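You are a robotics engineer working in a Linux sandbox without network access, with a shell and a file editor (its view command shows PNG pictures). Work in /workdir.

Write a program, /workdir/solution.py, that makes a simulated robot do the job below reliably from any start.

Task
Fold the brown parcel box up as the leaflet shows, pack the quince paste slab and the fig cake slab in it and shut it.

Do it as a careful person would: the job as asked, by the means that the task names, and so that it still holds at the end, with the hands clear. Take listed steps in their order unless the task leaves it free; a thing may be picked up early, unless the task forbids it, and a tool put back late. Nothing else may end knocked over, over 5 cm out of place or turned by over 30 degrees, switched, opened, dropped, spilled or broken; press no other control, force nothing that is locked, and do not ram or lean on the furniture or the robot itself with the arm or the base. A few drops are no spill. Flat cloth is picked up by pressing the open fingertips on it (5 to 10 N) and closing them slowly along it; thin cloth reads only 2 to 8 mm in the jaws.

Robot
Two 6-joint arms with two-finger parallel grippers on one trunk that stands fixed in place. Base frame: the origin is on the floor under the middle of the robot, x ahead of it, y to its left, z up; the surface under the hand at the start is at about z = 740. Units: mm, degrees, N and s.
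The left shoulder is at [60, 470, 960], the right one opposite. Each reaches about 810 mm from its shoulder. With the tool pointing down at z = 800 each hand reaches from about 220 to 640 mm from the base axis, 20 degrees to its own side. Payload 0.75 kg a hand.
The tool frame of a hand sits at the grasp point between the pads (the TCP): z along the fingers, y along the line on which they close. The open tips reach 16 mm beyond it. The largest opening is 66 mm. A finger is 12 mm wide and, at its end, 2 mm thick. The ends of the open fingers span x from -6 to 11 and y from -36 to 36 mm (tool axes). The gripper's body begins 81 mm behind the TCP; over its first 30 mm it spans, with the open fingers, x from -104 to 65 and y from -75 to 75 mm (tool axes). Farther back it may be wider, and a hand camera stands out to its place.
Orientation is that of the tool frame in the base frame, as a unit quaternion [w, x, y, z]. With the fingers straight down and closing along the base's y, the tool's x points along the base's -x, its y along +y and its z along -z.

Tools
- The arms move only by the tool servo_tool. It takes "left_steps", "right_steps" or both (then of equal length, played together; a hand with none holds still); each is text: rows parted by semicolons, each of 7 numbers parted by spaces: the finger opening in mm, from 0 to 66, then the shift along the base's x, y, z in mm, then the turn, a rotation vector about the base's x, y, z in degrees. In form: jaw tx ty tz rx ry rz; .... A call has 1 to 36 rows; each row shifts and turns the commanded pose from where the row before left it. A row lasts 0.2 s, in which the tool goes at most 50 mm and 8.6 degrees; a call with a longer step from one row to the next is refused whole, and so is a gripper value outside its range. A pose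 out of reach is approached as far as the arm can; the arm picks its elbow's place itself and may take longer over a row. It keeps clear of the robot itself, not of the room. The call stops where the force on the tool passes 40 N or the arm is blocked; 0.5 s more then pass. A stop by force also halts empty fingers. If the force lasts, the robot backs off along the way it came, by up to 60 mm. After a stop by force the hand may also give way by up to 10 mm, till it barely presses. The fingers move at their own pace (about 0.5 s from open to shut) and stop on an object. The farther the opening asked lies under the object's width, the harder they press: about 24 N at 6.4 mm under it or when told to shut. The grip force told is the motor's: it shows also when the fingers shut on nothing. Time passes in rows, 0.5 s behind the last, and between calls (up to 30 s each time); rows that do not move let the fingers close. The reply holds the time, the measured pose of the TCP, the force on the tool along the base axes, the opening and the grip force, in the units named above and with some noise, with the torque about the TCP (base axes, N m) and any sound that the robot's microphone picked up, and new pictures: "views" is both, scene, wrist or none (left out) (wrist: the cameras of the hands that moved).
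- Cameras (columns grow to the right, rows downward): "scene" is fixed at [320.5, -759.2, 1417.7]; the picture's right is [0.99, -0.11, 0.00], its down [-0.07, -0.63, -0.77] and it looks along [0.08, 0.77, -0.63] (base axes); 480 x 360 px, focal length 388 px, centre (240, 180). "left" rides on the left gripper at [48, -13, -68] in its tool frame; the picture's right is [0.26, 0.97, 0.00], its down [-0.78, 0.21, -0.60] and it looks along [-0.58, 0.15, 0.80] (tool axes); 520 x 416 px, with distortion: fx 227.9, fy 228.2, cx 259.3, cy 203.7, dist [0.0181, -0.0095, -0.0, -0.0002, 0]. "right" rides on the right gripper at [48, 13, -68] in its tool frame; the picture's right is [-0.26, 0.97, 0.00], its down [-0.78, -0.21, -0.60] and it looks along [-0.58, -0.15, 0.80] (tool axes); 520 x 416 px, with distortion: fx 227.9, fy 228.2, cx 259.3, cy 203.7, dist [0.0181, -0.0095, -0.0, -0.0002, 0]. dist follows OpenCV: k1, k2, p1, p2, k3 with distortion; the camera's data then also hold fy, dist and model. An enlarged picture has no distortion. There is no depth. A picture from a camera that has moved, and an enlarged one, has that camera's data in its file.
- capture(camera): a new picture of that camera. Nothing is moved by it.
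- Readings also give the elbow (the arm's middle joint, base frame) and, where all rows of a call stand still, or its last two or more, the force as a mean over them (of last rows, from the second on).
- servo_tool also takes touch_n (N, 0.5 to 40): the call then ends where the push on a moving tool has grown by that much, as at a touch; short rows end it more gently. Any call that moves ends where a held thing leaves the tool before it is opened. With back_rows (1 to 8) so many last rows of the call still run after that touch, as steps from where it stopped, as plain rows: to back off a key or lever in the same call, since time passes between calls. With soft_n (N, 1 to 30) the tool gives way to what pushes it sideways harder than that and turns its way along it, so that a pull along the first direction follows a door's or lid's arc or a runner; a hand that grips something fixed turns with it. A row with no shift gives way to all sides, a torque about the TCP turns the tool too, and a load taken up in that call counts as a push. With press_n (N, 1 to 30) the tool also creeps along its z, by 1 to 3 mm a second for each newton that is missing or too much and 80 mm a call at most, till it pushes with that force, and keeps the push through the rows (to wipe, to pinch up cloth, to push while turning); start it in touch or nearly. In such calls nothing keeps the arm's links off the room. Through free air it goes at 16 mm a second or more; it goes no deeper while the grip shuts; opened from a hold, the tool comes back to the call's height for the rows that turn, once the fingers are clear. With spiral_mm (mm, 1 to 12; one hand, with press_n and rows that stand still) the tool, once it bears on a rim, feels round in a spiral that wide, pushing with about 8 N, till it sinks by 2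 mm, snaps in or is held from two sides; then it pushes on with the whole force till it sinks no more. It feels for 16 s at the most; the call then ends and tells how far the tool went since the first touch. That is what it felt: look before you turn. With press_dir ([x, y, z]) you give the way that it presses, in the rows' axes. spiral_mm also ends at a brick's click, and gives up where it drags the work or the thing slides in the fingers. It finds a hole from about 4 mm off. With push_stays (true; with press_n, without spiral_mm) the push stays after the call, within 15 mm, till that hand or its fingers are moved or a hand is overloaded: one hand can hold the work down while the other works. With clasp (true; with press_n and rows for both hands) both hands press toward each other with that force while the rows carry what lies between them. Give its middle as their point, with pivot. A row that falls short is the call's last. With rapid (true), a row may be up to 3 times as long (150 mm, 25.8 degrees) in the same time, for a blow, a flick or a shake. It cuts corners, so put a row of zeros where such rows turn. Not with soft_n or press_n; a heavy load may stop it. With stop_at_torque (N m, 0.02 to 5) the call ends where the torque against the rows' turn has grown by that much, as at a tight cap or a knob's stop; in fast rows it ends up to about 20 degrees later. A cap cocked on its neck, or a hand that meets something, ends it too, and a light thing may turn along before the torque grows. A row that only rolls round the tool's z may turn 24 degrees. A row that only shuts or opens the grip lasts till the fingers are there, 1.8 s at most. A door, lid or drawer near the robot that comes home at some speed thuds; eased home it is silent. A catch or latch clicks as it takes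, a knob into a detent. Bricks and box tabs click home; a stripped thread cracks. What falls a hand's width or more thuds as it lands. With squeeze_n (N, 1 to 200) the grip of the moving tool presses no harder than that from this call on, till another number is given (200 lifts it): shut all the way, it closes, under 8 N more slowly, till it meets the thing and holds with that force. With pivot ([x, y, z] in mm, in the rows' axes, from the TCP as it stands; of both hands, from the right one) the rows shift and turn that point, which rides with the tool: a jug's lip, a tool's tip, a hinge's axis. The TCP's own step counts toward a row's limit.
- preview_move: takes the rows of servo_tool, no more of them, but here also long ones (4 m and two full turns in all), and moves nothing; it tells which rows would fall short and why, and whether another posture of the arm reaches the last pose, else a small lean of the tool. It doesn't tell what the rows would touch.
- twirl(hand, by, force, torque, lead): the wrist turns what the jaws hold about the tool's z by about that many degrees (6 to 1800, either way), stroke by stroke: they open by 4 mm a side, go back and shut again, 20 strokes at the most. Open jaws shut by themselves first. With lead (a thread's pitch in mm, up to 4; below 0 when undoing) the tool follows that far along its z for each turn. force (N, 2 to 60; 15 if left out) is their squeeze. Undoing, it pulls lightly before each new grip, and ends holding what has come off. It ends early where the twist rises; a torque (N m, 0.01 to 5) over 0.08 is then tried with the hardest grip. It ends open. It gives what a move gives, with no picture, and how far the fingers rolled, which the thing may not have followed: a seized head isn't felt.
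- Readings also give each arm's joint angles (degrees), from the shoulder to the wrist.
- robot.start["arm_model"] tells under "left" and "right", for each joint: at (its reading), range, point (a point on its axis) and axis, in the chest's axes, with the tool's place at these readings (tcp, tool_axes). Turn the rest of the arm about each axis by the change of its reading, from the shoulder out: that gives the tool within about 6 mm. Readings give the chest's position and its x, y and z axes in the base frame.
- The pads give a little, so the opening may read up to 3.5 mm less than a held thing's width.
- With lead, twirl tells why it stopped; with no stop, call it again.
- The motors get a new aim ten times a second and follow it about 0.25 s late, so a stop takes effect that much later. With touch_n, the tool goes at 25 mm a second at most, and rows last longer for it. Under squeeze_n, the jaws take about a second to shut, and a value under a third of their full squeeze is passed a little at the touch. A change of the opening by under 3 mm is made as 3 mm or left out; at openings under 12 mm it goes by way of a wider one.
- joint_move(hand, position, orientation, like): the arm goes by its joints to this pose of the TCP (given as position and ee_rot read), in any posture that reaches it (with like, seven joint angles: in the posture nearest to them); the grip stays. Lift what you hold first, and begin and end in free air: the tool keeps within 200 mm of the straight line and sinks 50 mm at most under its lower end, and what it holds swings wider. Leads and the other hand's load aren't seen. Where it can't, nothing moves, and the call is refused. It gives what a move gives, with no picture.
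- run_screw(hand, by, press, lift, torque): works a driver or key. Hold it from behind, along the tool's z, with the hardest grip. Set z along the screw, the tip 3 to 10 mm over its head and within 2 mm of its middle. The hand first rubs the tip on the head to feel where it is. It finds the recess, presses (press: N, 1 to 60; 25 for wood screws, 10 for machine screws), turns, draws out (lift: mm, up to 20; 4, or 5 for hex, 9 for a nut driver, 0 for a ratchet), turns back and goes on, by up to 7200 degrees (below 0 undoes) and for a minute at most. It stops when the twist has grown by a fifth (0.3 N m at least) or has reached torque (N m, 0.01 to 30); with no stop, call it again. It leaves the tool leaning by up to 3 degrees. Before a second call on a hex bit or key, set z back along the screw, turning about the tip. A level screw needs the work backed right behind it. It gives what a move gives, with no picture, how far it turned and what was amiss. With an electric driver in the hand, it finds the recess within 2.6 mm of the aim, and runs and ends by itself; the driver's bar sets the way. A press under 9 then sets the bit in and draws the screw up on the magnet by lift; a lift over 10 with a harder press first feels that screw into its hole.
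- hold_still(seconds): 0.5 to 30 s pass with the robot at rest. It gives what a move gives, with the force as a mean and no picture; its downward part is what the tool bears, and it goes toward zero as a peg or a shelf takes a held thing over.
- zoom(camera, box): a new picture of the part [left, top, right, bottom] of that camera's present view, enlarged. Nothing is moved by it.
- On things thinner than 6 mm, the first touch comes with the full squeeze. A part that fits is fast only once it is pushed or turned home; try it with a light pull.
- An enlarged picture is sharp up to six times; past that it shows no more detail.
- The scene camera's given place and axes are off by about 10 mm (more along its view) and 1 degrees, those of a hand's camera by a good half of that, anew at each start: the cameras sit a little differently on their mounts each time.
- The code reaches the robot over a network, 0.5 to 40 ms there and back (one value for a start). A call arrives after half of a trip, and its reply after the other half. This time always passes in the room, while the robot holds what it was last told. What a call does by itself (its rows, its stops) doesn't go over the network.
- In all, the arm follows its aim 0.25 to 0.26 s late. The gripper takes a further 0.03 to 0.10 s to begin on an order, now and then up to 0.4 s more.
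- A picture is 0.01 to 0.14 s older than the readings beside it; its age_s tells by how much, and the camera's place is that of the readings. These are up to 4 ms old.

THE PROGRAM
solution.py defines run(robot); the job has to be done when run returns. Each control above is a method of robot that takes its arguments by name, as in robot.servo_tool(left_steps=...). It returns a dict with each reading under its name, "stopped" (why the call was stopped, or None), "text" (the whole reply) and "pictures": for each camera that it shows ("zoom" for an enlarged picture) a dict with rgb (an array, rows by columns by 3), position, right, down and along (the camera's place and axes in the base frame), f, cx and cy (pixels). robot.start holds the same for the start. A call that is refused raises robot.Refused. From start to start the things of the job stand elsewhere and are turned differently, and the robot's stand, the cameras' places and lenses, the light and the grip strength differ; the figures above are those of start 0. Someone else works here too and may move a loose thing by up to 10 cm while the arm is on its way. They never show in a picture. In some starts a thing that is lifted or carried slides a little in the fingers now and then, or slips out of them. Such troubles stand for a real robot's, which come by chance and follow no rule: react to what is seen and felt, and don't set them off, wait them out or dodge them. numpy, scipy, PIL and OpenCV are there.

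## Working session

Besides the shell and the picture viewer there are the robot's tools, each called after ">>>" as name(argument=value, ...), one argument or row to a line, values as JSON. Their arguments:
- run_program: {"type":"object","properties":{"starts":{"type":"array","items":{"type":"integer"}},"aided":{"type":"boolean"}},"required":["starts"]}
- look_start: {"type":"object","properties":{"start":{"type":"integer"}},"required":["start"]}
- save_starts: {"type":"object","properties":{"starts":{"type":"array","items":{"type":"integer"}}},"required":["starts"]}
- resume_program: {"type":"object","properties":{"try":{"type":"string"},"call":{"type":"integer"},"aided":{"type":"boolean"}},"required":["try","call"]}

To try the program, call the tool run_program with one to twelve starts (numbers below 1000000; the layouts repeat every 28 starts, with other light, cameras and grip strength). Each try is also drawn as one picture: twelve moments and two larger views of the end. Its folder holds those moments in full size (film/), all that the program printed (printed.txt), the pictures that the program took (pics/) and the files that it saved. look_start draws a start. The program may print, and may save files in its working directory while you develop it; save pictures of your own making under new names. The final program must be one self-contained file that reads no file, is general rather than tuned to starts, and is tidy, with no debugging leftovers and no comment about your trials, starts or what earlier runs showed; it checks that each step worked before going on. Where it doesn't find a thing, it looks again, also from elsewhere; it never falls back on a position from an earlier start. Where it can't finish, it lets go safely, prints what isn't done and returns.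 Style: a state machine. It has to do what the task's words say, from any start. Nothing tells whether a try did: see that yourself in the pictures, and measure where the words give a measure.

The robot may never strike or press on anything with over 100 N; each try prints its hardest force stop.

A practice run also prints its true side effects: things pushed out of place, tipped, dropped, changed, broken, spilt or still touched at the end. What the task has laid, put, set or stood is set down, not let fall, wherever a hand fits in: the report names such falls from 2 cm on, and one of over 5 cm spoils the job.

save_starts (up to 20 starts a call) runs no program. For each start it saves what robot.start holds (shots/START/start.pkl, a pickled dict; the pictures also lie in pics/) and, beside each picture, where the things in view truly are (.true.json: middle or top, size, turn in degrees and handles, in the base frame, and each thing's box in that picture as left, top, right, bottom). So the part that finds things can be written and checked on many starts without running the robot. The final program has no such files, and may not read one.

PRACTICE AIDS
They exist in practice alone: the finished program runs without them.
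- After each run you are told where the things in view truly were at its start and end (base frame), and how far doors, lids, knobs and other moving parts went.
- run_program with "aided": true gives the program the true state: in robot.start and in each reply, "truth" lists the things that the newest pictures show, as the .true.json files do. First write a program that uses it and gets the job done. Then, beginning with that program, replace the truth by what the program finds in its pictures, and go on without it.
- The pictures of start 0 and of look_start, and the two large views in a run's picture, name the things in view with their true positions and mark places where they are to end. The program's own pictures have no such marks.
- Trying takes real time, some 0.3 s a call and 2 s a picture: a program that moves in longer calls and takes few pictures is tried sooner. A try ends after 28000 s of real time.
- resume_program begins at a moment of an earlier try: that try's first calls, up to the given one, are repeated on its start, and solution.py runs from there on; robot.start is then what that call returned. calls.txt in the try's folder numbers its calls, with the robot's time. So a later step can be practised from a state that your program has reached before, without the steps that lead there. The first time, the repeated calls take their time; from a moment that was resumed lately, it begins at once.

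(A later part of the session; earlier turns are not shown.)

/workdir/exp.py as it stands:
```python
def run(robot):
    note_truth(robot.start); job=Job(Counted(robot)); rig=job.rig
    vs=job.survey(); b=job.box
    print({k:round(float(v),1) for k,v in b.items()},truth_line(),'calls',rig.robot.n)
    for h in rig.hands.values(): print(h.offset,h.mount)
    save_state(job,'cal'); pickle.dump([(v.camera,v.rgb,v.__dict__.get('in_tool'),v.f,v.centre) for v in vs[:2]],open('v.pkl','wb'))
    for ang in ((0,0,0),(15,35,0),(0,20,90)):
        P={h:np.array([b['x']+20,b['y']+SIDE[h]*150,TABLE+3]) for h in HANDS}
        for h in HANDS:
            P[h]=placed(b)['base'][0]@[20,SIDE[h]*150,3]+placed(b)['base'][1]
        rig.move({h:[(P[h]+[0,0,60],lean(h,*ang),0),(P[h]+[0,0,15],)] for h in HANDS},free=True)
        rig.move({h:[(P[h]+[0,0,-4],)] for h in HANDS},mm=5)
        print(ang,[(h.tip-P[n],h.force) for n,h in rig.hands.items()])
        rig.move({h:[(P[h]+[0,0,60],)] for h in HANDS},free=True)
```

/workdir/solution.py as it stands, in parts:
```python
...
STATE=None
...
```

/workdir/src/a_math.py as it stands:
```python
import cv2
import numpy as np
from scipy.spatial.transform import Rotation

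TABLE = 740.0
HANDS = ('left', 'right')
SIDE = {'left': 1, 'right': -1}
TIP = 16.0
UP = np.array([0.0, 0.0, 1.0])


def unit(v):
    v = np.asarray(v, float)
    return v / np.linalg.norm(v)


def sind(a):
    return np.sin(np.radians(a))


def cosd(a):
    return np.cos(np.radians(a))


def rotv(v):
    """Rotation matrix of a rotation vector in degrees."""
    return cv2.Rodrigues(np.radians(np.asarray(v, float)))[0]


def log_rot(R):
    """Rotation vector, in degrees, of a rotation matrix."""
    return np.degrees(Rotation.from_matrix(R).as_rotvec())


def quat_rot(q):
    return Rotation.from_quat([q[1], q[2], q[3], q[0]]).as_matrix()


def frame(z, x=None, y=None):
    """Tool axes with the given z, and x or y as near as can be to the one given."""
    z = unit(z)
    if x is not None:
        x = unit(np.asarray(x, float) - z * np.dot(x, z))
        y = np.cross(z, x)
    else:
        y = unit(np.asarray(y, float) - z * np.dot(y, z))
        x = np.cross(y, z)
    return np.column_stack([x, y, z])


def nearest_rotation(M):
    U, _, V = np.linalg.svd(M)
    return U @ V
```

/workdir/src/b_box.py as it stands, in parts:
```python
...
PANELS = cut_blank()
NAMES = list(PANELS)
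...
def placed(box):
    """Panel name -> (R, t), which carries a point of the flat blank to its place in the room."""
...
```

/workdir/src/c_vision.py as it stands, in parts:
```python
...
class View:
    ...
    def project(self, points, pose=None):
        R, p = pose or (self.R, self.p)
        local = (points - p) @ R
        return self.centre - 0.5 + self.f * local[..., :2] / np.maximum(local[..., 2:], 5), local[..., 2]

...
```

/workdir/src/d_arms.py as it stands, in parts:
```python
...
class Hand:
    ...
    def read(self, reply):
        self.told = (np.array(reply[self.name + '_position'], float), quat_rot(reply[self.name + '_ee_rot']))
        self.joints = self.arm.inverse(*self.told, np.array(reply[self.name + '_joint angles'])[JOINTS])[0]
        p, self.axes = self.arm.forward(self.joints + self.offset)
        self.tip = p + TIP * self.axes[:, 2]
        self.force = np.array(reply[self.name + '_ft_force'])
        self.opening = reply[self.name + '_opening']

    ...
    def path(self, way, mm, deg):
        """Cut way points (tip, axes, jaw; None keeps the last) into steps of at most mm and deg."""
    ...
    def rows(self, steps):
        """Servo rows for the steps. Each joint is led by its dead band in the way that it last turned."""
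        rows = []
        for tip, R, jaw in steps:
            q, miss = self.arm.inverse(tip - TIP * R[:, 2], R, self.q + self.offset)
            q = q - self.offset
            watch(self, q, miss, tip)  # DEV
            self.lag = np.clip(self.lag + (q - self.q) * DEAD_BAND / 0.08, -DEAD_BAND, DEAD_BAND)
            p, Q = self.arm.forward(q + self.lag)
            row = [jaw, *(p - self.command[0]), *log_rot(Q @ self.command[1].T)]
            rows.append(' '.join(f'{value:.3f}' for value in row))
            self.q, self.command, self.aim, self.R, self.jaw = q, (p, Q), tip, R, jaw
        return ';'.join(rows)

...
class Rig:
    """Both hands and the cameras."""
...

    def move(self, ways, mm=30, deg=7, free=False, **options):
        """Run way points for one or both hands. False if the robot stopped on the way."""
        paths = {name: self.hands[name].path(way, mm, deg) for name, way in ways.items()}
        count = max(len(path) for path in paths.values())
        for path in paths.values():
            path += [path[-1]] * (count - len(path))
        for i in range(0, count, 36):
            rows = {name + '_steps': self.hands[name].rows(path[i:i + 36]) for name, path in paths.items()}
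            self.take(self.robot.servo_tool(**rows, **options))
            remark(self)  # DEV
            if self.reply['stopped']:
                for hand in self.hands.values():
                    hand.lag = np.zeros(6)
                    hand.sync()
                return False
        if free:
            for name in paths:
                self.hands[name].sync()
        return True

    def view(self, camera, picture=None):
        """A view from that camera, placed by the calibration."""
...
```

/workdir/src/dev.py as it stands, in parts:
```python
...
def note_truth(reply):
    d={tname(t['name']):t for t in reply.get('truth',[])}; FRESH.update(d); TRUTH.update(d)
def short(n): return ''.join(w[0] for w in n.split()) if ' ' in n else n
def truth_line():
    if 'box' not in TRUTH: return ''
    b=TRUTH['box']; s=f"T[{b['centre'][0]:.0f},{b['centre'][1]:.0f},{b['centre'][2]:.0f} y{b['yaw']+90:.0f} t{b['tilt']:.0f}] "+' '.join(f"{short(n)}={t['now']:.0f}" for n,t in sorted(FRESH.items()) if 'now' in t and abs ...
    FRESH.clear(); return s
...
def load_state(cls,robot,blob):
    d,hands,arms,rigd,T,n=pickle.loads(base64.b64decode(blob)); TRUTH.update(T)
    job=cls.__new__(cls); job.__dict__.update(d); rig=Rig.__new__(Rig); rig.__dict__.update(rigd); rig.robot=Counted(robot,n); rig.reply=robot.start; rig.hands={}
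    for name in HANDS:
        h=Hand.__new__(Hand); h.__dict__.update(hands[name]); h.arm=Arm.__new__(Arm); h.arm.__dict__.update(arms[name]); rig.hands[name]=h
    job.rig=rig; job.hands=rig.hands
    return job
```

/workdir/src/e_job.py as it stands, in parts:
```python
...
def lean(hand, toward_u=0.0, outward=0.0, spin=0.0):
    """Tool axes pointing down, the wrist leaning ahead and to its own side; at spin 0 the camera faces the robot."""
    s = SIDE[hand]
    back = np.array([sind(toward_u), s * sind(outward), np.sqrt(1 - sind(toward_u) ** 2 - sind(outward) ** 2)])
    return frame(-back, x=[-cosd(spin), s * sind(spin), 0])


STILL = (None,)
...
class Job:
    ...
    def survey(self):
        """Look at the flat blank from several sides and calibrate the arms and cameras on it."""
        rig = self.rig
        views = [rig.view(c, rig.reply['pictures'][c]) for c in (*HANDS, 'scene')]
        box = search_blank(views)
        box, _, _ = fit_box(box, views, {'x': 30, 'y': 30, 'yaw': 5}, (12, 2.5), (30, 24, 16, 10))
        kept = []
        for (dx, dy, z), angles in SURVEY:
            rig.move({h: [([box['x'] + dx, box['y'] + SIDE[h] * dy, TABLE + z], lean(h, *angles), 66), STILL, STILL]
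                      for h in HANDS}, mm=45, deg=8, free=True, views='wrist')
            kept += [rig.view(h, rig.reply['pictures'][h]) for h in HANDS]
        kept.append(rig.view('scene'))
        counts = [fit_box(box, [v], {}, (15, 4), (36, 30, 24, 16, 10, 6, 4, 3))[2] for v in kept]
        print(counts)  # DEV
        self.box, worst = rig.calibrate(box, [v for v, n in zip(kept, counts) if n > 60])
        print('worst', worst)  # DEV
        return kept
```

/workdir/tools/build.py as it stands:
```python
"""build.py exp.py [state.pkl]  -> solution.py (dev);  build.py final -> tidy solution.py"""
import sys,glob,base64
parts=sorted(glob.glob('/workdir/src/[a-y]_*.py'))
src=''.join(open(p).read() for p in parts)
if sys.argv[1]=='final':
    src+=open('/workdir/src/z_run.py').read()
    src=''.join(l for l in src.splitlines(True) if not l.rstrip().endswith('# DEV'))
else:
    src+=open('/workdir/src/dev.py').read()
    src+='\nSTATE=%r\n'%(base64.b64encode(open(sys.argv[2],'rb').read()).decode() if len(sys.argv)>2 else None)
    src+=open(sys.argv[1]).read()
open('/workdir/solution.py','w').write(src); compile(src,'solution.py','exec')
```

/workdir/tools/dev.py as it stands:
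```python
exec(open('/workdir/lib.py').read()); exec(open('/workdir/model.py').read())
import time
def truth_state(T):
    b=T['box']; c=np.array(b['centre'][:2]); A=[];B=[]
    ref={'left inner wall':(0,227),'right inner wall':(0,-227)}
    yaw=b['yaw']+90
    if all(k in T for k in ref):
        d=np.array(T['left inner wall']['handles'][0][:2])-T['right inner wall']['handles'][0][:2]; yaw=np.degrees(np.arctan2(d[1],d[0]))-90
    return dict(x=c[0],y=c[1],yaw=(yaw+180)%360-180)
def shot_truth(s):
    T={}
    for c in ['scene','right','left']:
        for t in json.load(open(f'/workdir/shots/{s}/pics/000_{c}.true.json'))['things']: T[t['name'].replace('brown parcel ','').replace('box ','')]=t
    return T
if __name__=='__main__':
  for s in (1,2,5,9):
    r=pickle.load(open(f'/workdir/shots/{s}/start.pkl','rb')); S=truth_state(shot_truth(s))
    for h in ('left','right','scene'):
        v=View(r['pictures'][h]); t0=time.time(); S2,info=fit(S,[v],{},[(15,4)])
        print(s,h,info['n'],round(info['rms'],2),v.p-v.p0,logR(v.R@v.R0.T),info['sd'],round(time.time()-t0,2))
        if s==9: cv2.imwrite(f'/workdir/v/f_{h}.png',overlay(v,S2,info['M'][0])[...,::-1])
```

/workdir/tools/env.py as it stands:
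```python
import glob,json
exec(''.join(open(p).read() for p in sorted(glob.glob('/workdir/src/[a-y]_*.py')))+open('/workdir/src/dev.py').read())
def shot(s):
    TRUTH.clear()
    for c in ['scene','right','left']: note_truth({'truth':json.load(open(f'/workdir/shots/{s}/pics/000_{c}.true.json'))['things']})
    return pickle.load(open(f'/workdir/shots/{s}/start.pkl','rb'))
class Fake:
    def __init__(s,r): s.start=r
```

>>> run_program(
  starts=[0,20],
  aided=true,
)

```text
start 0: the program crashed; ended at 5 s after 4 calls; force stops 0; side effects: none; picture: runs/016_start0/film.png
truly, at the start (base frame, mm): brown parcel box middle [331.0, 38.0, 741.0], turned -89.0 degrees; quince paste slab middle [463.0, 295.0, 750.0], turned -106.0 degrees; brown parcel box inside top [335.0, 38.0, 743.0], turned -89.0 degrees; fig cake slab middle [377.0, -335.0, 750.0], turned -114.0 degrees; brown parcel box left back ear middle [416.0, 160.0, 741.0], turned to 0.0 degrees (shut 90.0, open 0.0); brown parcel box right wall top middle [334.0, -129.0, 741.0], turned to 0.0 degrees (shut 90.0, open 0.0); brown parcel box right inner wall middle [335.0, -164.0, 741.0], turned to 0.0 degrees (shut 90.0, open 0.0); brown parcel box left wall top middle [327.0, 205.0, 741.0], turned to 0.0 degrees (shut 90.0, open 0.0); brown parcel box left inner wall middle [326.0, 240.0, 741.0], turned to 0.0 degrees (shut 90.0, open 0.0); brown parcel box right outer wall middle [334.0, -93.0, 741.0], turned to -0.0 degrees (shut 90.0, open 0.0); brown parcel box left outer wall middle [328.0, 169.0, 741.0], turned to -0.0 degrees (shut 90.0, open 0.0); brown parcel box right front ear middle [246.0, -84.0, 741.0], turned to -0.0 degrees (shut 90.0, open 0.0); brown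 parcel box left lid wing middle [505.0, 153.0, 741.0], turned to 0.0 degrees (shut 90.0, open 0.0); brown parcel box right back ear middle [421.0, -80.0, 741.0], turned to 0.0 degrees (shut 90.0, open 0.0); brown parcel box left front ear middle [241.0, 156.0, 741.0], turned to -0.0 degrees (shut 90.0, open 0.0); brown parcel box back wall middle [420.0, 40.0, 741.0], turned to -0.0 degrees (shut 90.0, open 0.0)
truly, at the end (base frame, mm): brown parcel box middle [331.0, 38.0, 741.0], turned -89.0 degrees; quince paste slab middle [463.0, 295.0, 750.0], turned -106.0 degrees; brown parcel box inside top [335.0, 38.0, 743.0], turned -89.0 degrees; fig cake slab middle [377.0, -335.0, 750.0], turned -114.0 degrees; brown parcel box left wall top middle [327.0, 205.0, 741.0], turned to 0.0 degrees (shut 90.0, open 0.0); brown parcel box left inner wall middle [326.0, 240.0, 741.0], turned to 0.0 degrees (shut 90.0, open 0.0); brown parcel box left back ear middle [416.0, 160.0, 741.0], turned to 0.0 degrees (shut 90.0, open 0.0); brown parcel box left outer wall middle [328.0, 169.0, 741.0], turned to -0.0 degrees (shut 90.0, open 0.0); brown parcel box right wall top middle [334.0, -129.0, 741.0], turned to 0.0 degrees (shut 90.0, open 0.0); brown parcel box right back ear middle [421.0, -80.0, 741.0], turned to 0.0 degrees (shut 90.0, open 0.0); brown parcel box right outer wall middle [334.0, -93.0, 741.0], turned to -0.0 degrees (shut 90.0, open 0.0); brown parcel box right inner wall middle [335.0, -164.0, 741.0], turned to 0.0 degrees (shut 90.0, open 0.0); brown parcel box left lid wing middle [505.0, 153.0, 741.0], turned to 0.0 degrees (shut 90.0, open 0.0); brown parcel box right lid wing middle [510.0, -69.0, 741.0], turned to 0.0 degrees (shut 90.0, open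 0.0); brown parcel box left front ear middle [241.0, 156.0, 741.0], turned to -0.0 degrees (shut 90.0, open 0.0); brown parcel box right front ear middle [246.0, -84.0, 741.0], turned to -0.0 degrees (shut 90.0, open 0.0)
truly, parts that move: brown parcel box left back ear turns from 90 (shut) to 0 (open) degrees: 0 at the start, 0 to 0 on the way, 0 at the end; brown parcel box right wall top turns from 90 (shut) to 0 (open) degrees: 0 at the start, 0 to 0 on the way, 0 at the end; brown parcel box right inner wall turns from 90 (shut) to 0 (open) degrees: 0 at the start, 0 to 0 on the way, 0 at the end; brown parcel box left wall top turns from 90 (shut) to 0 (open) degrees: 0 at the start, 0 to 0 on the way, 0 at the end; brown parcel box left inner wall turns from 90 (shut) to 0 (open) degrees: 0 at the start, 0 to 0 on the way, 0 at the end; brown parcel box right outer wall turns from 90 (shut) to 0 (open) degrees: -0 at the start, -0 to -0 on the way, -0 at the end; brown parcel box left outer wall turns from 90 (shut) to 0 (open) degrees: -0 at the start, -0 to -0 on the way, -0 at the end; brown parcel box right front ear turns from 90 (shut) to 0 (open) degrees: -0 at the start, -0 to -0 on the way, -0 at the end
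Traceback (most recent call last):
  File "solution.py", line 588, in run
    vs=job.survey(); b=job.box
  File "solution.py", line 517, in survey
    rig.move({h: [([box['x'] + dx, box['y'] + SIDE[h] * dy, TABLE + z], lean(h, *angles), 66), STILL, STILL]
    ~~~~~~~~^^^^^^^^^^^^^^^^^^^^^^^^^^^^^^^^^^^^^^^^^^^^^^^^^^^^^^^^^^^^^^^^^^^^^^^^^^^^^^^^^^^^^^^^^^^^^^^^
  File "solution.py", line 428, in move
    self.take(self.robot.servo_tool(**rows, **options))
              ~~~~~~~~~~~~~~~~~~~~~^^^^^^^^^^^^^^^^^^^
  File "solution.py", line 568, in f
    s.n+=1; return a(*x,**kw)
                   ~^^^^^^^^^
Refused: row 1 steps farther than a row can; nothing moved

start 20: the program crashed; ended at 5 s after 4 calls; force stops 0; side effects: none; picture: runs/016_start20/film.png
truly, at the start (base frame, mm): brown parcel box middle [338.0, 68.0, 741.0], turned -102.0 degrees; quince paste slab middle [504.0, 344.0, 750.0], turned 91.0 degrees; brown parcel box inside top [342.0, 67.0, 743.0], turned -102.0 degrees; fig cake slab middle [535.0, -172.0, 750.0], turned -44.0 degrees; brown parcel box right wall top middle [304.0, -96.0, 741.0], turned to 0.0 degrees (shut 90.0, open 0.0); brown parcel box right outer wall middle [311.0, -61.0, 741.0], turned to -0.0 degrees (shut 90.0, open 0.0); brown parcel box right inner wall middle [297.0, -130.0, 741.0], turned to 0.0 degrees (shut 90.0, open 0.0); brown parcel box right back ear middle [399.0, -68.0, 741.0], turned to 0.0 degrees (shut 90.0, open 0.0); brown parcel box right front ear middle [227.0, -32.0, 741.0], turned to -0.0 degrees (shut 90.0, open 0.0); brown parcel box right lid wing middle [488.0, -77.0, 741.0], turned to 0.0 degrees (shut 90.0, open 0.0); brown parcel box back wall middle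 [425.0, 50.0, 741.0], turned to -0.0 degrees (shut 90.0, open 0.0); brown parcel box front wall middle [251.0, 86.0, 741.0], turned to 0.0 degrees (shut 90.0, open 0.0); brown parcel box left wall top middle [372.0, 231.0, 741.0], turned to 0.0 degrees (shut 90.0, open 0.0); brown parcel box left outer wall middle [364.0, 196.0, 741.0], turned to -0.0 degrees (shut 90.0, open 0.0); brown parcel box left inner wall middle [379.0, 266.0, 741.0], turned to 0.0 degrees (shut 90.0, open 0.0); brown parcel box lid middle [510.0, 32.0, 741.0], turned to -0.0 degrees (shut 90.0, open 0.0)
truly, at the end (base frame, mm): brown parcel box middle [338.0, 68.0, 741.0], turned -102.0 degrees; quince paste slab middle [504.0, 344.0, 750.0], turned 91.0 degrees; brown parcel box inside top [342.0, 67.0, 743.0], turned -102.0 degrees; fig cake slab middle [535.0, -172.0, 750.0], turned -44.0 degrees; brown parcel box left wall top middle [372.0, 231.0, 741.0], turned to 0.0 degrees (shut 90.0, open 0.0); brown parcel box left inner wall middle [379.0, 266.0, 741.0], turned to 0.0 degrees (shut 90.0, open 0.0); brown parcel box left outer wall middle [364.0, 196.0, 741.0], turned to -0.0 degrees (shut 90.0, open 0.0); brown parcel box right back ear middle [399.0, -68.0, 741.0], turned to 0.0 degrees (shut 90.0, open 0.0); brown parcel box left back ear middle [448.0, 167.0, 741.0], turned to 0.0 degrees (shut 90.0, open 0.0); brown parcel box right lid wing middle [488.0, -77.0, 741.0], turned to 0.0 degrees (shut 90.0, open 0.0); brown parcel box right wall top middle [304.0, -96.0, 741.0], turned to 0.0 degrees (shut 90.0, open 0.0); brown parcel box right outer wall middle [311.0, -61.0, 741.0], turned to -0.0 degrees (shut 90.0, open 0.0); brown parcel box right inner wall middle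 [297.0, -130.0, 741.0], turned to 0.0 degrees (shut 90.0, open 0.0); brown parcel box left front ear middle [276.0, 203.0, 741.0], turned to -0.0 degrees (shut 90.0, open 0.0); brown parcel box back wall middle [425.0, 50.0, 741.0], turned to -0.0 degrees (shut 90.0, open 0.0); brown parcel box left lid wing middle [533.0, 140.0, 741.0], turned to 0.0 degrees (shut 90.0, open 0.0)
truly, parts that move: brown parcel box right wall top turns from 90 (shut) to 0 (open) degrees: 0 at the start, 0 to 0 on the way, 0 at the end; brown parcel box right outer wall turns from 90 (shut) to 0 (open) degrees: -0 at the start, -0 to -0 on the way, -0 at the end; brown parcel box right inner wall turns from 90 (shut) to 0 (open) degrees: 0 at the start, 0 to 0 on the way, 0 at the end; brown parcel box right back ear turns from 90 (shut) to 0 (open) degrees: 0 at the start, 0 to 0 on the way, 0 at the end; brown parcel box right front ear turns from 90 (shut) to 0 (open) degrees: -0 at the start, -0 to -0 on the way, -0 at the end; brown parcel box right lid wing turns from 90 (shut) to 0 (open) degrees: 0 at the start, 0 to 0 on the way, 0 at the end; brown parcel box back wall turns from 90 (shut) to 0 (open) degrees: -0 at the start, -0 to -0 on the way, -0 at the end; brown parcel box front wall turns from 90 (shut) to 0 (open) degrees: 0 at the start, 0 to 0 on the way, 0 at the end
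Traceback (most recent call last):
  File "solution.py", line 588, in run
    vs=job.survey(); b=job.box
  File "solution.py", line 517, in survey
    rig.move({h: [([box['x'] + dx, box['y'] + SIDE[h] * dy, TABLE + z], lean(h, *angles), 66), STILL, STILL]
    ~~~~~~~~^^^^^^^^^^^^^^^^^^^^^^^^^^^^^^^^^^^^^^^^^^^^^^^^^^^^^^^^^^^^^^^^^^^^^^^^^^^^^^^^^^^^^^^^^^^^^^^^
  File "solution.py", line 428, in move
    self.take(self.robot.servo_tool(**rows, **options))
              ~~~~~~~~~~~~~~~~~~~~~^^^^^^^^^^^^^^^^^^^
  File "solution.py", line 568, in f
    s.n+=1; return a(*x,**kw)
                   ~^^^^^^^^^
Refused: row 1 steps farther than a row can; nothing moved
```

```bash
cd /workdir; python3 - <<'EOF'
import re
p='src/d_arms.py'; s=open(p).read()
s=s.replace("""            row = [jaw, *(p - self.command[0]), *log_rot(Q @ self.command[1].T)]
            rows.append(' '.join(f'{value:.3f}' for value in row))
            self.q, self.command, self.aim, self.R, self.jaw = q, (p, Q), tip, R, jaw
""","""            shift, turn = p - self.command[0], log_rot(Q @ self.command[1].T)
            part = 1 / max(1, np.linalg.norm(shift) / 49, np.linalg.norm(turn) / 8.5)
            rows.append(' '.join(f'{value:.3f}' for value in (jaw, *(part * shift), *(part * turn))))
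            self.command = (self.command[0] + part * shift, rotv(part * turn) @ self.command[1])
            self.q, self.aim, self.R, self.jaw = q, tip, R, jaw
""")
s=s.replace("mm=30, deg=7","mm=30, deg=6")
open(p,'w').write(s)
EOF
sed -i 's/mm=45, deg=8/mm=40, deg=7.5/' src/e_job.py; python3 tools/build.py exp.py
```

```text
(no output)
```

>>> run_program(
  starts=[0],
  aided=true,
)

```text
start 0: the program ran to its end; ended at 37 s after 18 calls; force stops 0; side effects: none; picture: runs/017_start0/film.png
truly, at the start (base frame, mm): brown parcel box middle [331.0, 38.0, 741.0], turned -89.0 degrees; quince paste slab middle [463.0, 295.0, 750.0], turned -106.0 degrees; brown parcel box inside top [335.0, 38.0, 743.0], turned -89.0 degrees; fig cake slab middle [377.0, -335.0, 750.0], turned -114.0 degrees; brown parcel box left back ear middle [416.0, 160.0, 741.0], turned to 0.0 degrees (shut 90.0, open 0.0); brown parcel box right wall top middle [334.0, -129.0, 741.0], turned to 0.0 degrees (shut 90.0, open 0.0); brown parcel box right inner wall middle [335.0, -164.0, 741.0], turned to 0.0 degrees (shut 90.0, open 0.0); brown parcel box left wall top middle [327.0, 205.0, 741.0], turned to 0.0 degrees (shut 90.0, open 0.0); brown parcel box left inner wall middle [326.0, 240.0, 741.0], turned to 0.0 degrees (shut 90.0, open 0.0); brown parcel box right outer wall middle [334.0, -93.0, 741.0], turned to -0.0 degrees (shut 90.0, open 0.0); brown parcel box left outer wall middle [328.0, 169.0, 741.0], turned to -0.0 degrees (shut 90.0, open 0.0); brown parcel box right front ear middle [246.0, -84.0, 741.0], turned to -0.0 degrees (shut 90.0, open 0.0); brown parcel box left lid wing middle [505.0, 153.0, 741.0], turned to 0.0 degrees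 (shut 90.0, open 0.0); brown parcel box right back ear middle [421.0, -80.0, 741.0], turned to 0.0 degrees (shut 90.0, open 0.0); brown parcel box left front ear middle [241.0, 156.0, 741.0], turned to -0.0 degrees (shut 90.0, open 0.0); brown parcel box back wall middle [420.0, 40.0, 741.0], turned to -0.0 degrees (shut 90.0, open 0.0)
truly, at the end (base frame, mm): brown parcel box middle [333.0, 36.0, 742.0], turned -89.0 degrees; quince paste slab middle [463.0, 295.0, 750.0], turned -106.0 degrees; brown parcel box inside top [337.0, 36.0, 743.0], turned -89.0 degrees; fig cake slab middle [377.0, -335.0, 750.0], turned -114.0 degrees; brown parcel box right wall top middle [336.0, -131.0, 742.0], turned to 0.2 degrees (shut 90.0, open 0.0); brown parcel box right outer wall middle [335.0, -95.0, 741.0], turned to -0.0 degrees (shut 90.0, open 0.0); brown parcel box left wall top middle [329.0, 203.0, 742.0], turned to 0.4 degrees (shut 90.0, open 0.0); brown parcel box left outer wall middle [330.0, 167.0, 742.0], turned to -0.0 degrees (shut 90.0, open 0.0); brown parcel box right inner wall middle [337.0, -166.0, 742.0], turned to -0.0 degrees (shut 90.0, open 0.0); brown parcel box left inner wall middle [329.0, 238.0, 742.0], turned to -0.0 degrees (shut 90.0, open 0.0); brown parcel box right back ear middle [423.0, -82.0, 742.0], turned to 0.0 degrees (shut 90.0, open 0.0); brown parcel box left back ear middle [418.0, 158.0, 742.0], turned to 0.0 degrees (shut 90.0, open 0.0); brown parcel box right front ear middle [248.0, -86.0, 742.0], turned to 0.0 degrees (shut 90.0, open 0.0); brown parcel box left front ear middle [243.0, 154.0, 742.0], turned to 0.0 degrees (shut 90.0, open 0.0); brown parcel box right lid wing middle [512.0, -72.0, 742.0], turned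 to 0.0 degrees (shut 90.0, open 0.0); brown parcel box left lid wing middle [507.0, 150.0, 742.0], turned to 0.0 degrees (shut 90.0, open 0.0)
truly, parts that move: brown parcel box left back ear turns from 90 (shut) to 0 (open) degrees: 0 at the start, 0 to 0 on the way, 0 at the end; brown parcel box right wall top turns from 90 (shut) to 0 (open) degrees: 0 at the start, 0 to 0.2 on the way, 0.2 at the end; brown parcel box right inner wall turns from 90 (shut) to 0 (open) degrees: 0 at the start, 0 to 0 on the way, -0 at the end; brown parcel box left wall top turns from 90 (shut) to 0 (open) degrees: 0 at the start, 0 to 0.4 on the way, 0.4 at the end; brown parcel box left inner wall turns from 90 (shut) to 0 (open) degrees: 0 at the start, 0 to 0 on the way, -0 at the end; brown parcel box right outer wall turns from 90 (shut) to 0 (open) degrees: -0 at the start, -0 to -0 on the way, -0 at the end; brown parcel box left outer wall turns from 90 (shut) to 0 (open) degrees: -0 at the start, -0 to -0 on the way, -0 at the end; brown parcel box right front ear turns from 90 (shut) to 0 (open) degrees: -0 at the start, -0 to -0 on the way, 0 at the end
[154, 168, 174, 176, 214, 207, 190, 177, 246, 236, 123, 115, 96, 82, 150, 161, 291]
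worst 0.344124330859244
{'x': 333.4, 'y': 37.9, 'yaw': 0.9} T[331,38,741 y1 t0]  calls 9
[ 1.   0.5 -0.5 -2.5 -0.7 -0.8] [-8.5  1.2 10.   0.   0.2  0. ]
[-0.6  0.2 -0.4  0.6  0.6 -2.9] [-1.2  5.5 -3.   0.1 -0.1 -0.2]
(0, 0, 0) [(array([ 0.4, -0.1,  0.2]), array([-8.2,  9.2, 12.5])), (array([-0.2, -1.4, -0.2]), array([-5.3, -8.6,  8.6]))]
(15, 35, 0) [(array([ 1.4, -0.8,  0.5]), array([-7.6,  6.1, 11.5])), (array([0.8, 0.8, 0.6]), array([-6.6, -6.2, 11.6]))]
(0, 20, 90) [(array([ 1.6, -0.7,  2.9]), array([-12.5,  11.6,  22.1])), (array([ 1.4, -0.1,  2.3]), array([ -9.7, -10.9,  15.9]))]
```

```bash
cd /workdir; ls runs/017_start0; cat > exp.py <<'EOF'
def run(robot):
    job=load_state(Job,robot,STATE); rig=job.rig; L=job.hands['left']
    cam=rig.view('scene'); P=np.array([340,60,860.]); a=unit(P+[0,40,50]-cam.p); d=unit(cam.R[:,1]-a*(cam.R[:,1]@a)); out=[]
    for R,jaw in ((frame(d,y=a),0),(frame(d,x=a),0),(frame(d,x=a),40)):
        rig.move({'left':[(P,R,jaw),STILL,STILL],'right':[([250,-520,950],)]},free=True)
        for c,w in ((-35,60),(-100,170)):
            xy,z=cam.project(L.tip+c*L.axes[:,2]); k=w*cam.f/z
            pic=rig.robot.zoom(camera='scene',box=[int(xy[0]-k*4/3),int(xy[1]-k),int(xy[0]+k*4/3),int(xy[1]+k)])['pictures']['zoom']
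            v=rig.view('scene',pic); out.append((v.rgb,v.f,v.centre,v.R,v.p,L.tip,L.axes,L.opening))
    pickle.dump(out,open('g.pkl','wb'))
EOF
python3 tools/build.py exp.py runs/017_start0/state_9_cal.pkl
```

```text
calls.txt
film
film.png
pics
printed.txt
solution.py
state_9_cal.pkl
v.pkl
```

>>> resume_program(
  try="017_start0",
  call=9,
  aided=true,
)

```text
start 0: the program ran to its end; ended at 28 s after 10 calls; force stops 0; side effects: none; picture: runs/018_start0/film.png
truly, at the start (base frame, mm): brown parcel box middle [331.0, 38.0, 741.0], turned -89.0 degrees; quince paste slab middle [463.0, 295.0, 750.0], turned -106.0 degrees; brown parcel box inside top [335.0, 38.0, 743.0], turned -89.0 degrees; fig cake slab middle [377.0, -335.0, 750.0], turned -114.0 degrees; brown parcel box left back ear middle [416.0, 160.0, 741.0], turned to 0.0 degrees (shut 90.0, open 0.0); brown parcel box right wall top middle [334.0, -129.0, 741.0], turned to 0.0 degrees (shut 90.0, open 0.0); brown parcel box right inner wall middle [335.0, -164.0, 741.0], turned to 0.0 degrees (shut 90.0, open 0.0); brown parcel box left wall top middle [327.0, 205.0, 741.0], turned to 0.0 degrees (shut 90.0, open 0.0); brown parcel box left inner wall middle [326.0, 240.0, 741.0], turned to 0.0 degrees (shut 90.0, open 0.0); brown parcel box right outer wall middle [334.0, -93.0, 741.0], turned to -0.0 degrees (shut 90.0, open 0.0); brown parcel box left outer wall middle [328.0, 169.0, 741.0], turned to -0.0 degrees (shut 90.0, open 0.0); brown parcel box right front ear middle [246.0, -84.0, 741.0], turned to -0.0 degrees (shut 90.0, open 0.0); brown parcel box left lid wing middle [505.0, 153.0, 741.0], turned to 0.0 degrees (shut 90.0, open 0.0); brown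 parcel box right back ear middle [421.0, -80.0, 741.0], turned to 0.0 degrees (shut 90.0, open 0.0); brown parcel box left front ear middle [241.0, 156.0, 741.0], turned to -0.0 degrees (shut 90.0, open 0.0); brown parcel box back wall middle [420.0, 40.0, 741.0], turned to -0.0 degrees (shut 90.0, open 0.0)
truly, at the end (base frame, mm): brown parcel box middle [331.0, 38.0, 741.0], turned -89.0 degrees; quince paste slab middle [463.0, 295.0, 750.0], turned -106.0 degrees; brown parcel box inside top [335.0, 38.0, 743.0], turned -89.0 degrees; fig cake slab middle [377.0, -335.0, 750.0], turned -114.0 degrees; brown parcel box back wall middle [420.0, 40.0, 741.0], turned to -0.0 degrees (shut 90.0, open 0.0); brown parcel box front wall middle [242.0, 36.0, 741.0], turned to 0.0 degrees (shut 90.0, open 0.0); brown parcel box left outer wall middle [328.0, 169.0, 741.0], turned to -0.0 degrees (shut 90.0, open 0.0); brown parcel box left back ear middle [416.0, 160.0, 741.0], turned to 0.0 degrees (shut 90.0, open 0.0); brown parcel box left front ear middle [241.0, 156.0, 741.0], turned to -0.0 degrees (shut 90.0, open 0.0); brown parcel box left wall top middle [327.0, 205.0, 741.0], turned to 0.0 degrees (shut 90.0, open 0.0); brown parcel box right outer wall middle [334.0, -93.0, 741.0], turned to -0.0 degrees (shut 90.0, open 0.0); brown parcel box right back ear middle [421.0, -80.0, 741.0], turned to 0.0 degrees (shut 90.0, open 0.0); brown parcel box lid middle [507.0, 42.0, 741.0], turned to -0.0 degrees (shut 90.0, open 0.0); brown parcel box left inner wall middle [326.0, 240.0, 741.0], turned to 0.0 degrees (shut 90.0, open 0.0); brown parcel box right front ear middle [246.0, -84.0, 741.0], turned to -0.0 degrees (shut 90.0, open 0.0); brown parcel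 box left lid wing middle [505.0, 153.0, 741.0], turned to 0.0 degrees (shut 90.0, open 0.0)
truly, parts that move: brown parcel box left back ear turns from 90 (shut) to 0 (open) degrees: 0 at the start, 0 to 0 on the way, 0 at the end; brown parcel box right wall top turns from 90 (shut) to 0 (open) degrees: 0 at the start, 0 to 0 on the way, 0 at the end; brown parcel box right inner wall turns from 90 (shut) to 0 (open) degrees: 0 at the start, 0 to 0 on the way, 0 at the end; brown parcel box left wall top turns from 90 (shut) to 0 (open) degrees: 0 at the start, 0 to 0 on the way, 0 at the end; brown parcel box left inner wall turns from 90 (shut) to 0 (open) degrees: 0 at the start, 0 to 0 on the way, 0 at the end; brown parcel box right outer wall turns from 90 (shut) to 0 (open) degrees: -0 at the start, -0 to -0 on the way, -0 at the end; brown parcel box left outer wall turns from 90 (shut) to 0 (open) degrees: -0 at the start, -0 to -0 on the way, -0 at the end; brown parcel box right front ear turns from 90 (shut) to 0 (open) degrees: -0 at the start, -0 to -0 on the way, -0 at the end
```

```bash
cd /workdir; cat > /tmp/t5.py <<'EOF'
exec(open('/workdir/tools/env.py').read())
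G=pickle.load(open('runs/018_start0/g.pkl','rb')); ims=[]
for i,(rgb,f,c,R,p,tip,A,op) in enumerate(G):
    ax=0 if i<2 else 1; S=5 if i%2==0 else 1.9; w=500
    h=(np.arange(w)-w/2)/S; z=(np.arange(w)-w+50)/S
    P=tip+h[None,:,None]*A[:,ax]+z[:,None,None]*A[:,2]; l=(P-p)@R; xy=(c-.5+f*l[...,:2]/l[...,2:]).astype('f4')
    im=cv2.remap(rgb,xy[...,0],xy[...,1],cv2.INTER_CUBIC); im=(255*(im/255.)**0.6).astype('u1')
    st=10 if S==5 else 20
    for k in range(-240,241,st):
        x=int(w/2+k*S); y=int(w-50+k*S); col=(255,0,0) if k==0 else (255,255,0)
        o=im.copy(); cv2.line(o,(x,0),(x,w),col,1); cv2.line(o,(0,y),(w,y),col,1); im=cv2.addWeighted(im,.65,o,.35,0)
    cv2.putText(im,f"{'xy'[ax]} grid{st} op{op}",(5,15),0,.5,(255,255,255)); ims.append(im)
cv2.imwrite('v/a.png',np.vstack([np.hstack(ims[0::2]),np.hstack(ims[1::2])])[...,::-1])
EOF
python3 /tmp/t5.py
```

```text
(no output)
```

View /workdir/v/a.png

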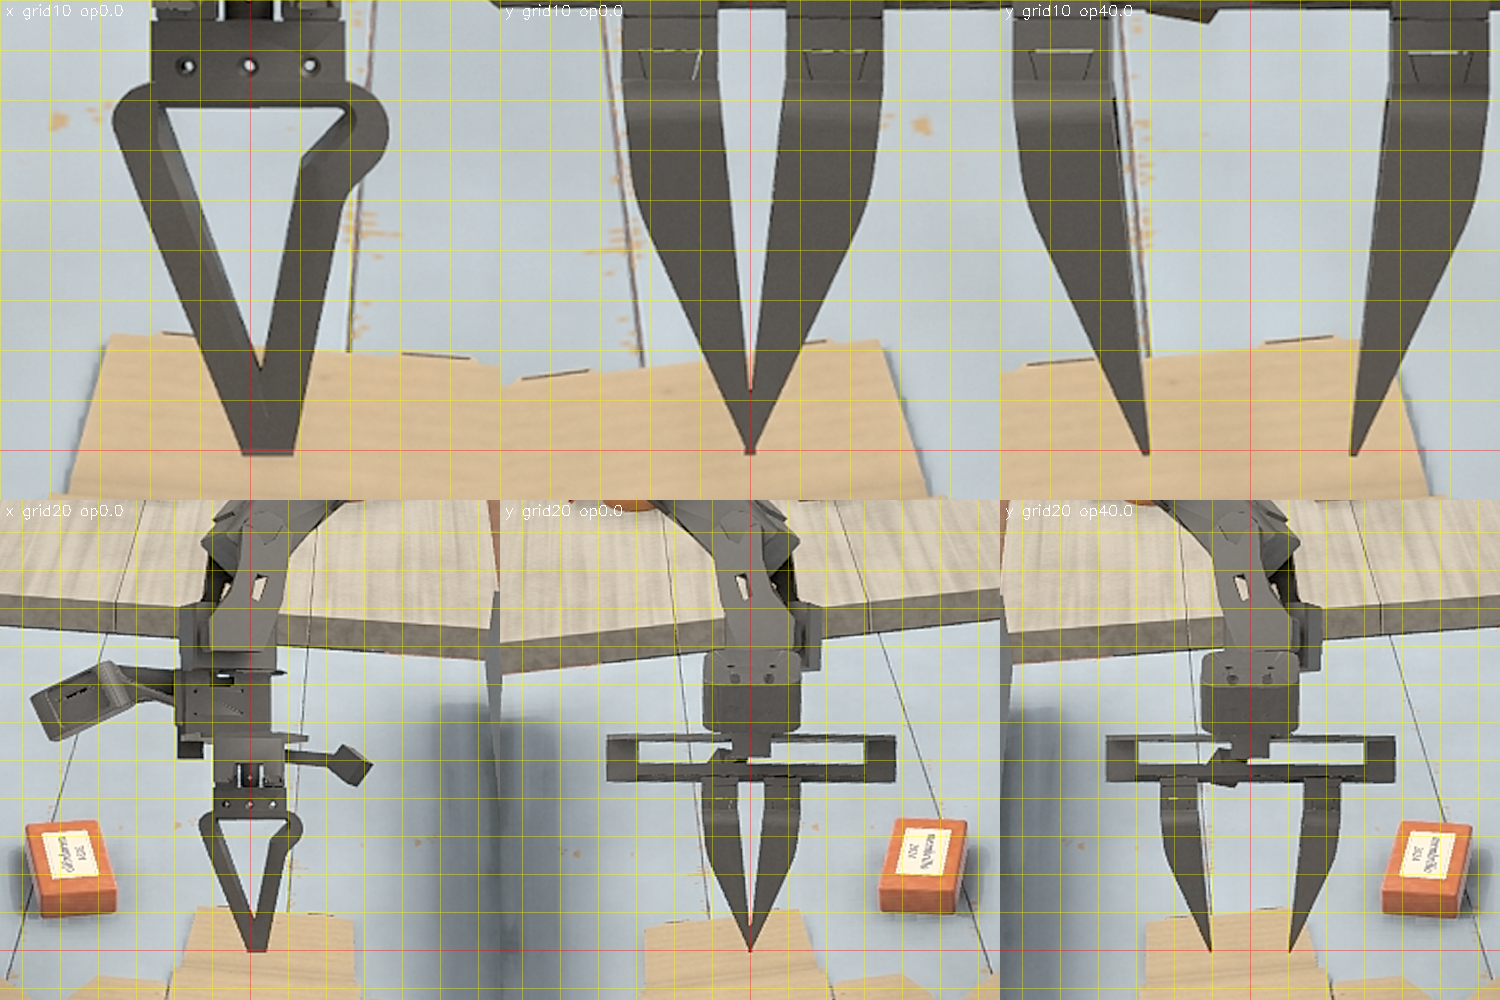

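```bash
cd /workdir
python3 - <<'EOF'
p='/workdir/src/a_math.py'; s=open(p).read()
s=s.replace("TIP = 16.0","TIP = np.array([3.5, 0.0, 16.5])  # middle of the fingertips' ends, from the TCP, in tool axes"); open(p,'w').write(s)
p='/workdir/src/d_arms.py'; s=open(p).read()
s=s.replace("p + TIP * self.axes[:, 2]","p + self.axes @ TIP").replace("tip - TIP * R[:, 2]","tip - R @ TIP"); open(p,'w').write(s)
p='/workdir/src/dev.py'; s=open(p).read()
s=s.replace("    job.rig=rig; job.hands=rig.hands\n","    job.rig=rig; job.hands=rig.hands\n    for h in rig.hands.values(): h.read(robot.start)\n")
s+='''
def snap(job,tag='',w=230,at=None):
    rig=job.rig
    if not hasattr(rig,'cam'):
        v=rig.view('scene'); rig.cam=(v.R,v.p,v.f,v.centre)
    R,p,f,c=rig.cam; l=((np.array([job.box['x']+20,job.box['y'],790.]) if at is None else at)-p)@R; u,v=c+f*l[:2]/l[2]; k=w*f/l[2]
    r=rig.robot.zoom(camera='scene',box=[int(max(0,u-k)),int(max(0,v-.75*k)),int(min(480,u+k)),int(min(360,v+.75*k))]); note_truth(r)
    print(f"#{rig.robot.n} {tag}",truth_line(),' '.join(f"{n[0]}:e{h.tip-h.aim}F{h.force.round(0)}" for n,h in job.hands.items() if np.abs(h.tip-h.aim).max()>0.01))
'''
open(p,'w').write(s)
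EOF
cat > tools/check.py <<'EOF'
exec(open('/workdir/tools/env.py').read())
def _box(x,y,z,st=6):
    g=[np.linspace(a,b,max(2,int(abs(b-a)/st)+1)) for a,b in (x,y,z)]
    P=np.stack(np.meshgrid(*g,indexing='ij'),-1); m=np.ones(P.shape[:3],bool); m[1:-1,1:-1,1:-1]=False
    return P[m]
def _finger():
    out=[]
    for z in np.r_[np.arange(0,30,2),np.arange(30,89,4)]:
        x0=np.interp(z,[0,65,73,74,88],[-1.5,-27.5,-27,-20,-20]); x1=np.interp(z,[0,50,62,73,74,88],[8.5,19,27.5,27,20,20])
        y0=np.interp(z,[0,72,88],[0,6.3,7]); y1=np.interp(z,[0,49,70,88],[1.2,23,26.5,26.5])
        out.append(_box((x0,x1),(y0,y1),(-z,-z),2 if z<30 else 4))
    return np.unique(np.vstack(out),axis=0)
FINGER=_finger()
def gripper(name,jaw):
    s=SIDE[name]
    parts={'f+':FINGER+[0,jaw/2,0],'f-':FINGER*[1,-1,1]-[0,jaw/2,0],'rail':_box((-19,19),(-76,76),(-113,-88)),'cam':_box((19,65),(-s*24,s*2),(-108,-86)),
           'block':np.vstack([_box((-115,-65),(-25,25),(-152,-110)),_box((-65,-39),(-20,20),(-150,-128))]),'body':_box((-39,30),(-35,35),(-235,-103),10)}
    return {k:v-[3.5,0,0] for k,v in parts.items()}
def poly_sd(P,poly):
    a=np.array(poly,float); b=np.roll(a,-1,0); d=b-a
    t=np.clip(((P[:,None]-a)*d).sum(-1)/(d*d).sum(-1),0,1); dist=np.linalg.norm(P[:,None]-a-t[...,None]*d,axis=-1).min(1)
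    cr=((a[:,1]>P[:,None,1])!=(b[:,1]>P[:,None,1]))&(P[:,None,0]<a[:,0]+(P[:,None,1]-a[:,1])*d[:,0]/np.where(d[:,1]==0,1e-9,d[:,1]))
    return np.where(cr.sum(1)%2==1,-dist,dist)
def links(hand,q):
    arm=hand.arm; R,t=np.eye(3),np.zeros(3); pts=[]
    for axis,point,turn in zip(arm.axes,arm.points,q-arm.at):
        pts.append(R@point+t); Q=rotv(axis*turn); R,t=R@Q,R@(point-Q@point)+t
    return pts
def cloud(hand,tip,R,jaw,q=None):
    G={k:v@R.T+tip for k,v in gripper(hand.name,jaw).items()}
    if q is not None:
        p=links(hand,q); a=unit(p[4]-p[2]); e1=unit(np.cross(a,[0.1,0.2,1])); e2=np.cross(a,e1)
        G['arm']=np.array([p[2]+(p[4]-p[2])*t+35*(cosd(k)*e1+sind(k)*e2) for t in np.linspace(0,1.1,23) for k in range(0,360,30)])
    return G
def clearance(G,box,skip=(),other=None,limit=12):
    places=placed(box); out={}
    for k,P in G.items():
        out[k,'table']=P[:,2].min()-TABLE
        d=np.c_[P[:,0]-150,P[:,2]-833,793-P[:,2]]; out[k,'platform']=(np.linalg.norm(np.maximum(d,0),axis=1)+np.minimum(d.max(1),0)).min()
        for n in NAMES:
            if n in skip: continue
            R,t=places[n]; L=(P-t)@R; dz=np.abs(L[:,2]-1.5)-1.5; near=dz<limit
            if near.any():
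                sd=poly_sd(L[near,:2],PANELS[n][3]); d=np.c_[sd,dz[near]]; v=np.linalg.norm(np.maximum(d,0),axis=1)+np.minimum(d.max(1),0)
                if v.min()<0.5:
                    ins=sd<0; v=np.minimum(v.min(),0)
                    if k[0]!='f' or 1:
                        cross=(np.abs(L[near,2]-1.5)<3)&ins
                        if cross.any() and (L[near,2][ins]>3).any() and (L[near,2][ins]<0).any(): v=min(v,sd[cross].min())
                out[k,n]=float(np.min(v))
        if other is not None:
            from scipy.spatial import cKDTree
            out[k,'other']=cKDTree(np.vstack(list(other.values()))).query(P)[0].min()-limit
    return ' '.join(f"{a}/{short(b)}:{v:.0f}" for (a,b),v in sorted(out.items(),key=lambda kv:kv[1]) if v<limit)
def fake_rig():
    return Rig(Fake(shot(0)))
def goto(hand,tip,R,jaw=None):
    hand.rows(hand.path([(tip,R,jaw)],30,6)); return hand.q
EOF
cat > /tmp/p1.py <<'EOF'
exec(open('/workdir/tools/check.py').read())
def ear_grip(box,side,wall,psi,a=42,b=38,flip=1):
    s=SIDE[side]; k=1 if wall=='back' else -1
    R,t=placed(box)[f'{side} {wall} ear']
    back=np.array([k*sind(psi),s*cosd(psi),0])
    return R@[k*(56.5+a),s*(95+b),1.5]+t, R@frame(-back,x=[-k*flip,0,0])
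for wall,x,psi,flip,extra in (('back',340,20,1,{}),('front',380,15,1,{'back':86}),('front',390,35,-1,{'back':86})):
    rig=fake_rig(); h=rig.hands['left']; print(wall,x,psi,flip)
    if wall=='front' and flip==1:
        goto(h,[300,200,900],lean('left',0,0,-90)); goto(h,[300,200,900],lean('left',0,0,-170))
    for th in (0,20,45,70,90,110,135,155,172):
        box={'x':x,'y':0,'yaw':0,wall:th,f'left {wall} ear':45*cosd(th),**extra}
        tip,R=ear_grip(box,'left',wall,psi,flip=flip); q=goto(h,tip,R,3)
        print(th,q.round(0),clearance(cloud(h,tip,R,3,q),box,skip=[f'left {wall} ear']))
EOF
python3 /tmp/p1.py
```

```text
back 340 20 1
0 [ 24.  51.  79.  54.  67. -15.] 
20 [ 27.  39.  98.  64.  48. -38.] 
45 [ 27.  35. 115.  98.  42. -93.] 
70 [  24.   40.  119.  111.   56. -136.] 
90 [  22.   43.  115.  102.   63. -157.] 
110 [  22.   42.  110.   91.   62. -171.] 
REACH left [387.4 129.9 784.8] 7.5 [  24.   40.  111.   87.   58. -175.]
135 [  27.   36.  112.   83.   50. -175.] 
155 [  33.   29.  120.   91.   34. -175.] 
172 [  40.   28.  128.  127.   26. -175.] 
front 380 15 1
SINGULAR left [287.7 147.9 812.2] 0.0 [ 49.  11. 134.  66.  13. 167.]
0 [ 51.  25. 140. 156.  33.  84.] block/platform:-16
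20 [ 41.  25. 132. 108.  34. 135.] 
45 [ 30.  33. 125.  92.  53. 162.] 
70 [ 25.  41. 124. 100.  67. 175.] cam/li:8 cam/table:11
90 [ 26.  43. 128. 114.  71. 175.] cam/li:5 cam/table:6
110 [ 30.  39. 134. 127.  66. 175.] 
135 [ 34.  30. 132. 126.  45. 175.] 
155 [ 33.  29. 122.  95.  36. 175.] 
172 [ 31.  35. 110.  70.  45. 175.] 
front 390 35 -1
0 [ 63.  30. 141.  21. -46.  56.] 
20 [ 52.  22. 137. -15. -24.  90.] 
45 [ 39.  24. 130. -72. -31. 156.] 
70 [ 31.  30. 127. -79. -44. 175.] 
90 [ 30.  32. 127. -76. -47. 175.] block/table:10
110 [ 31.  30. 127. -78. -43. 175.] 
135 [  32.   30.  118. -102.  -41.  175.] 
155 [  30.   36.  104. -122.  -53.  175.] 
172 [  28.   46.   87. -130.  -71.  175.] 
```

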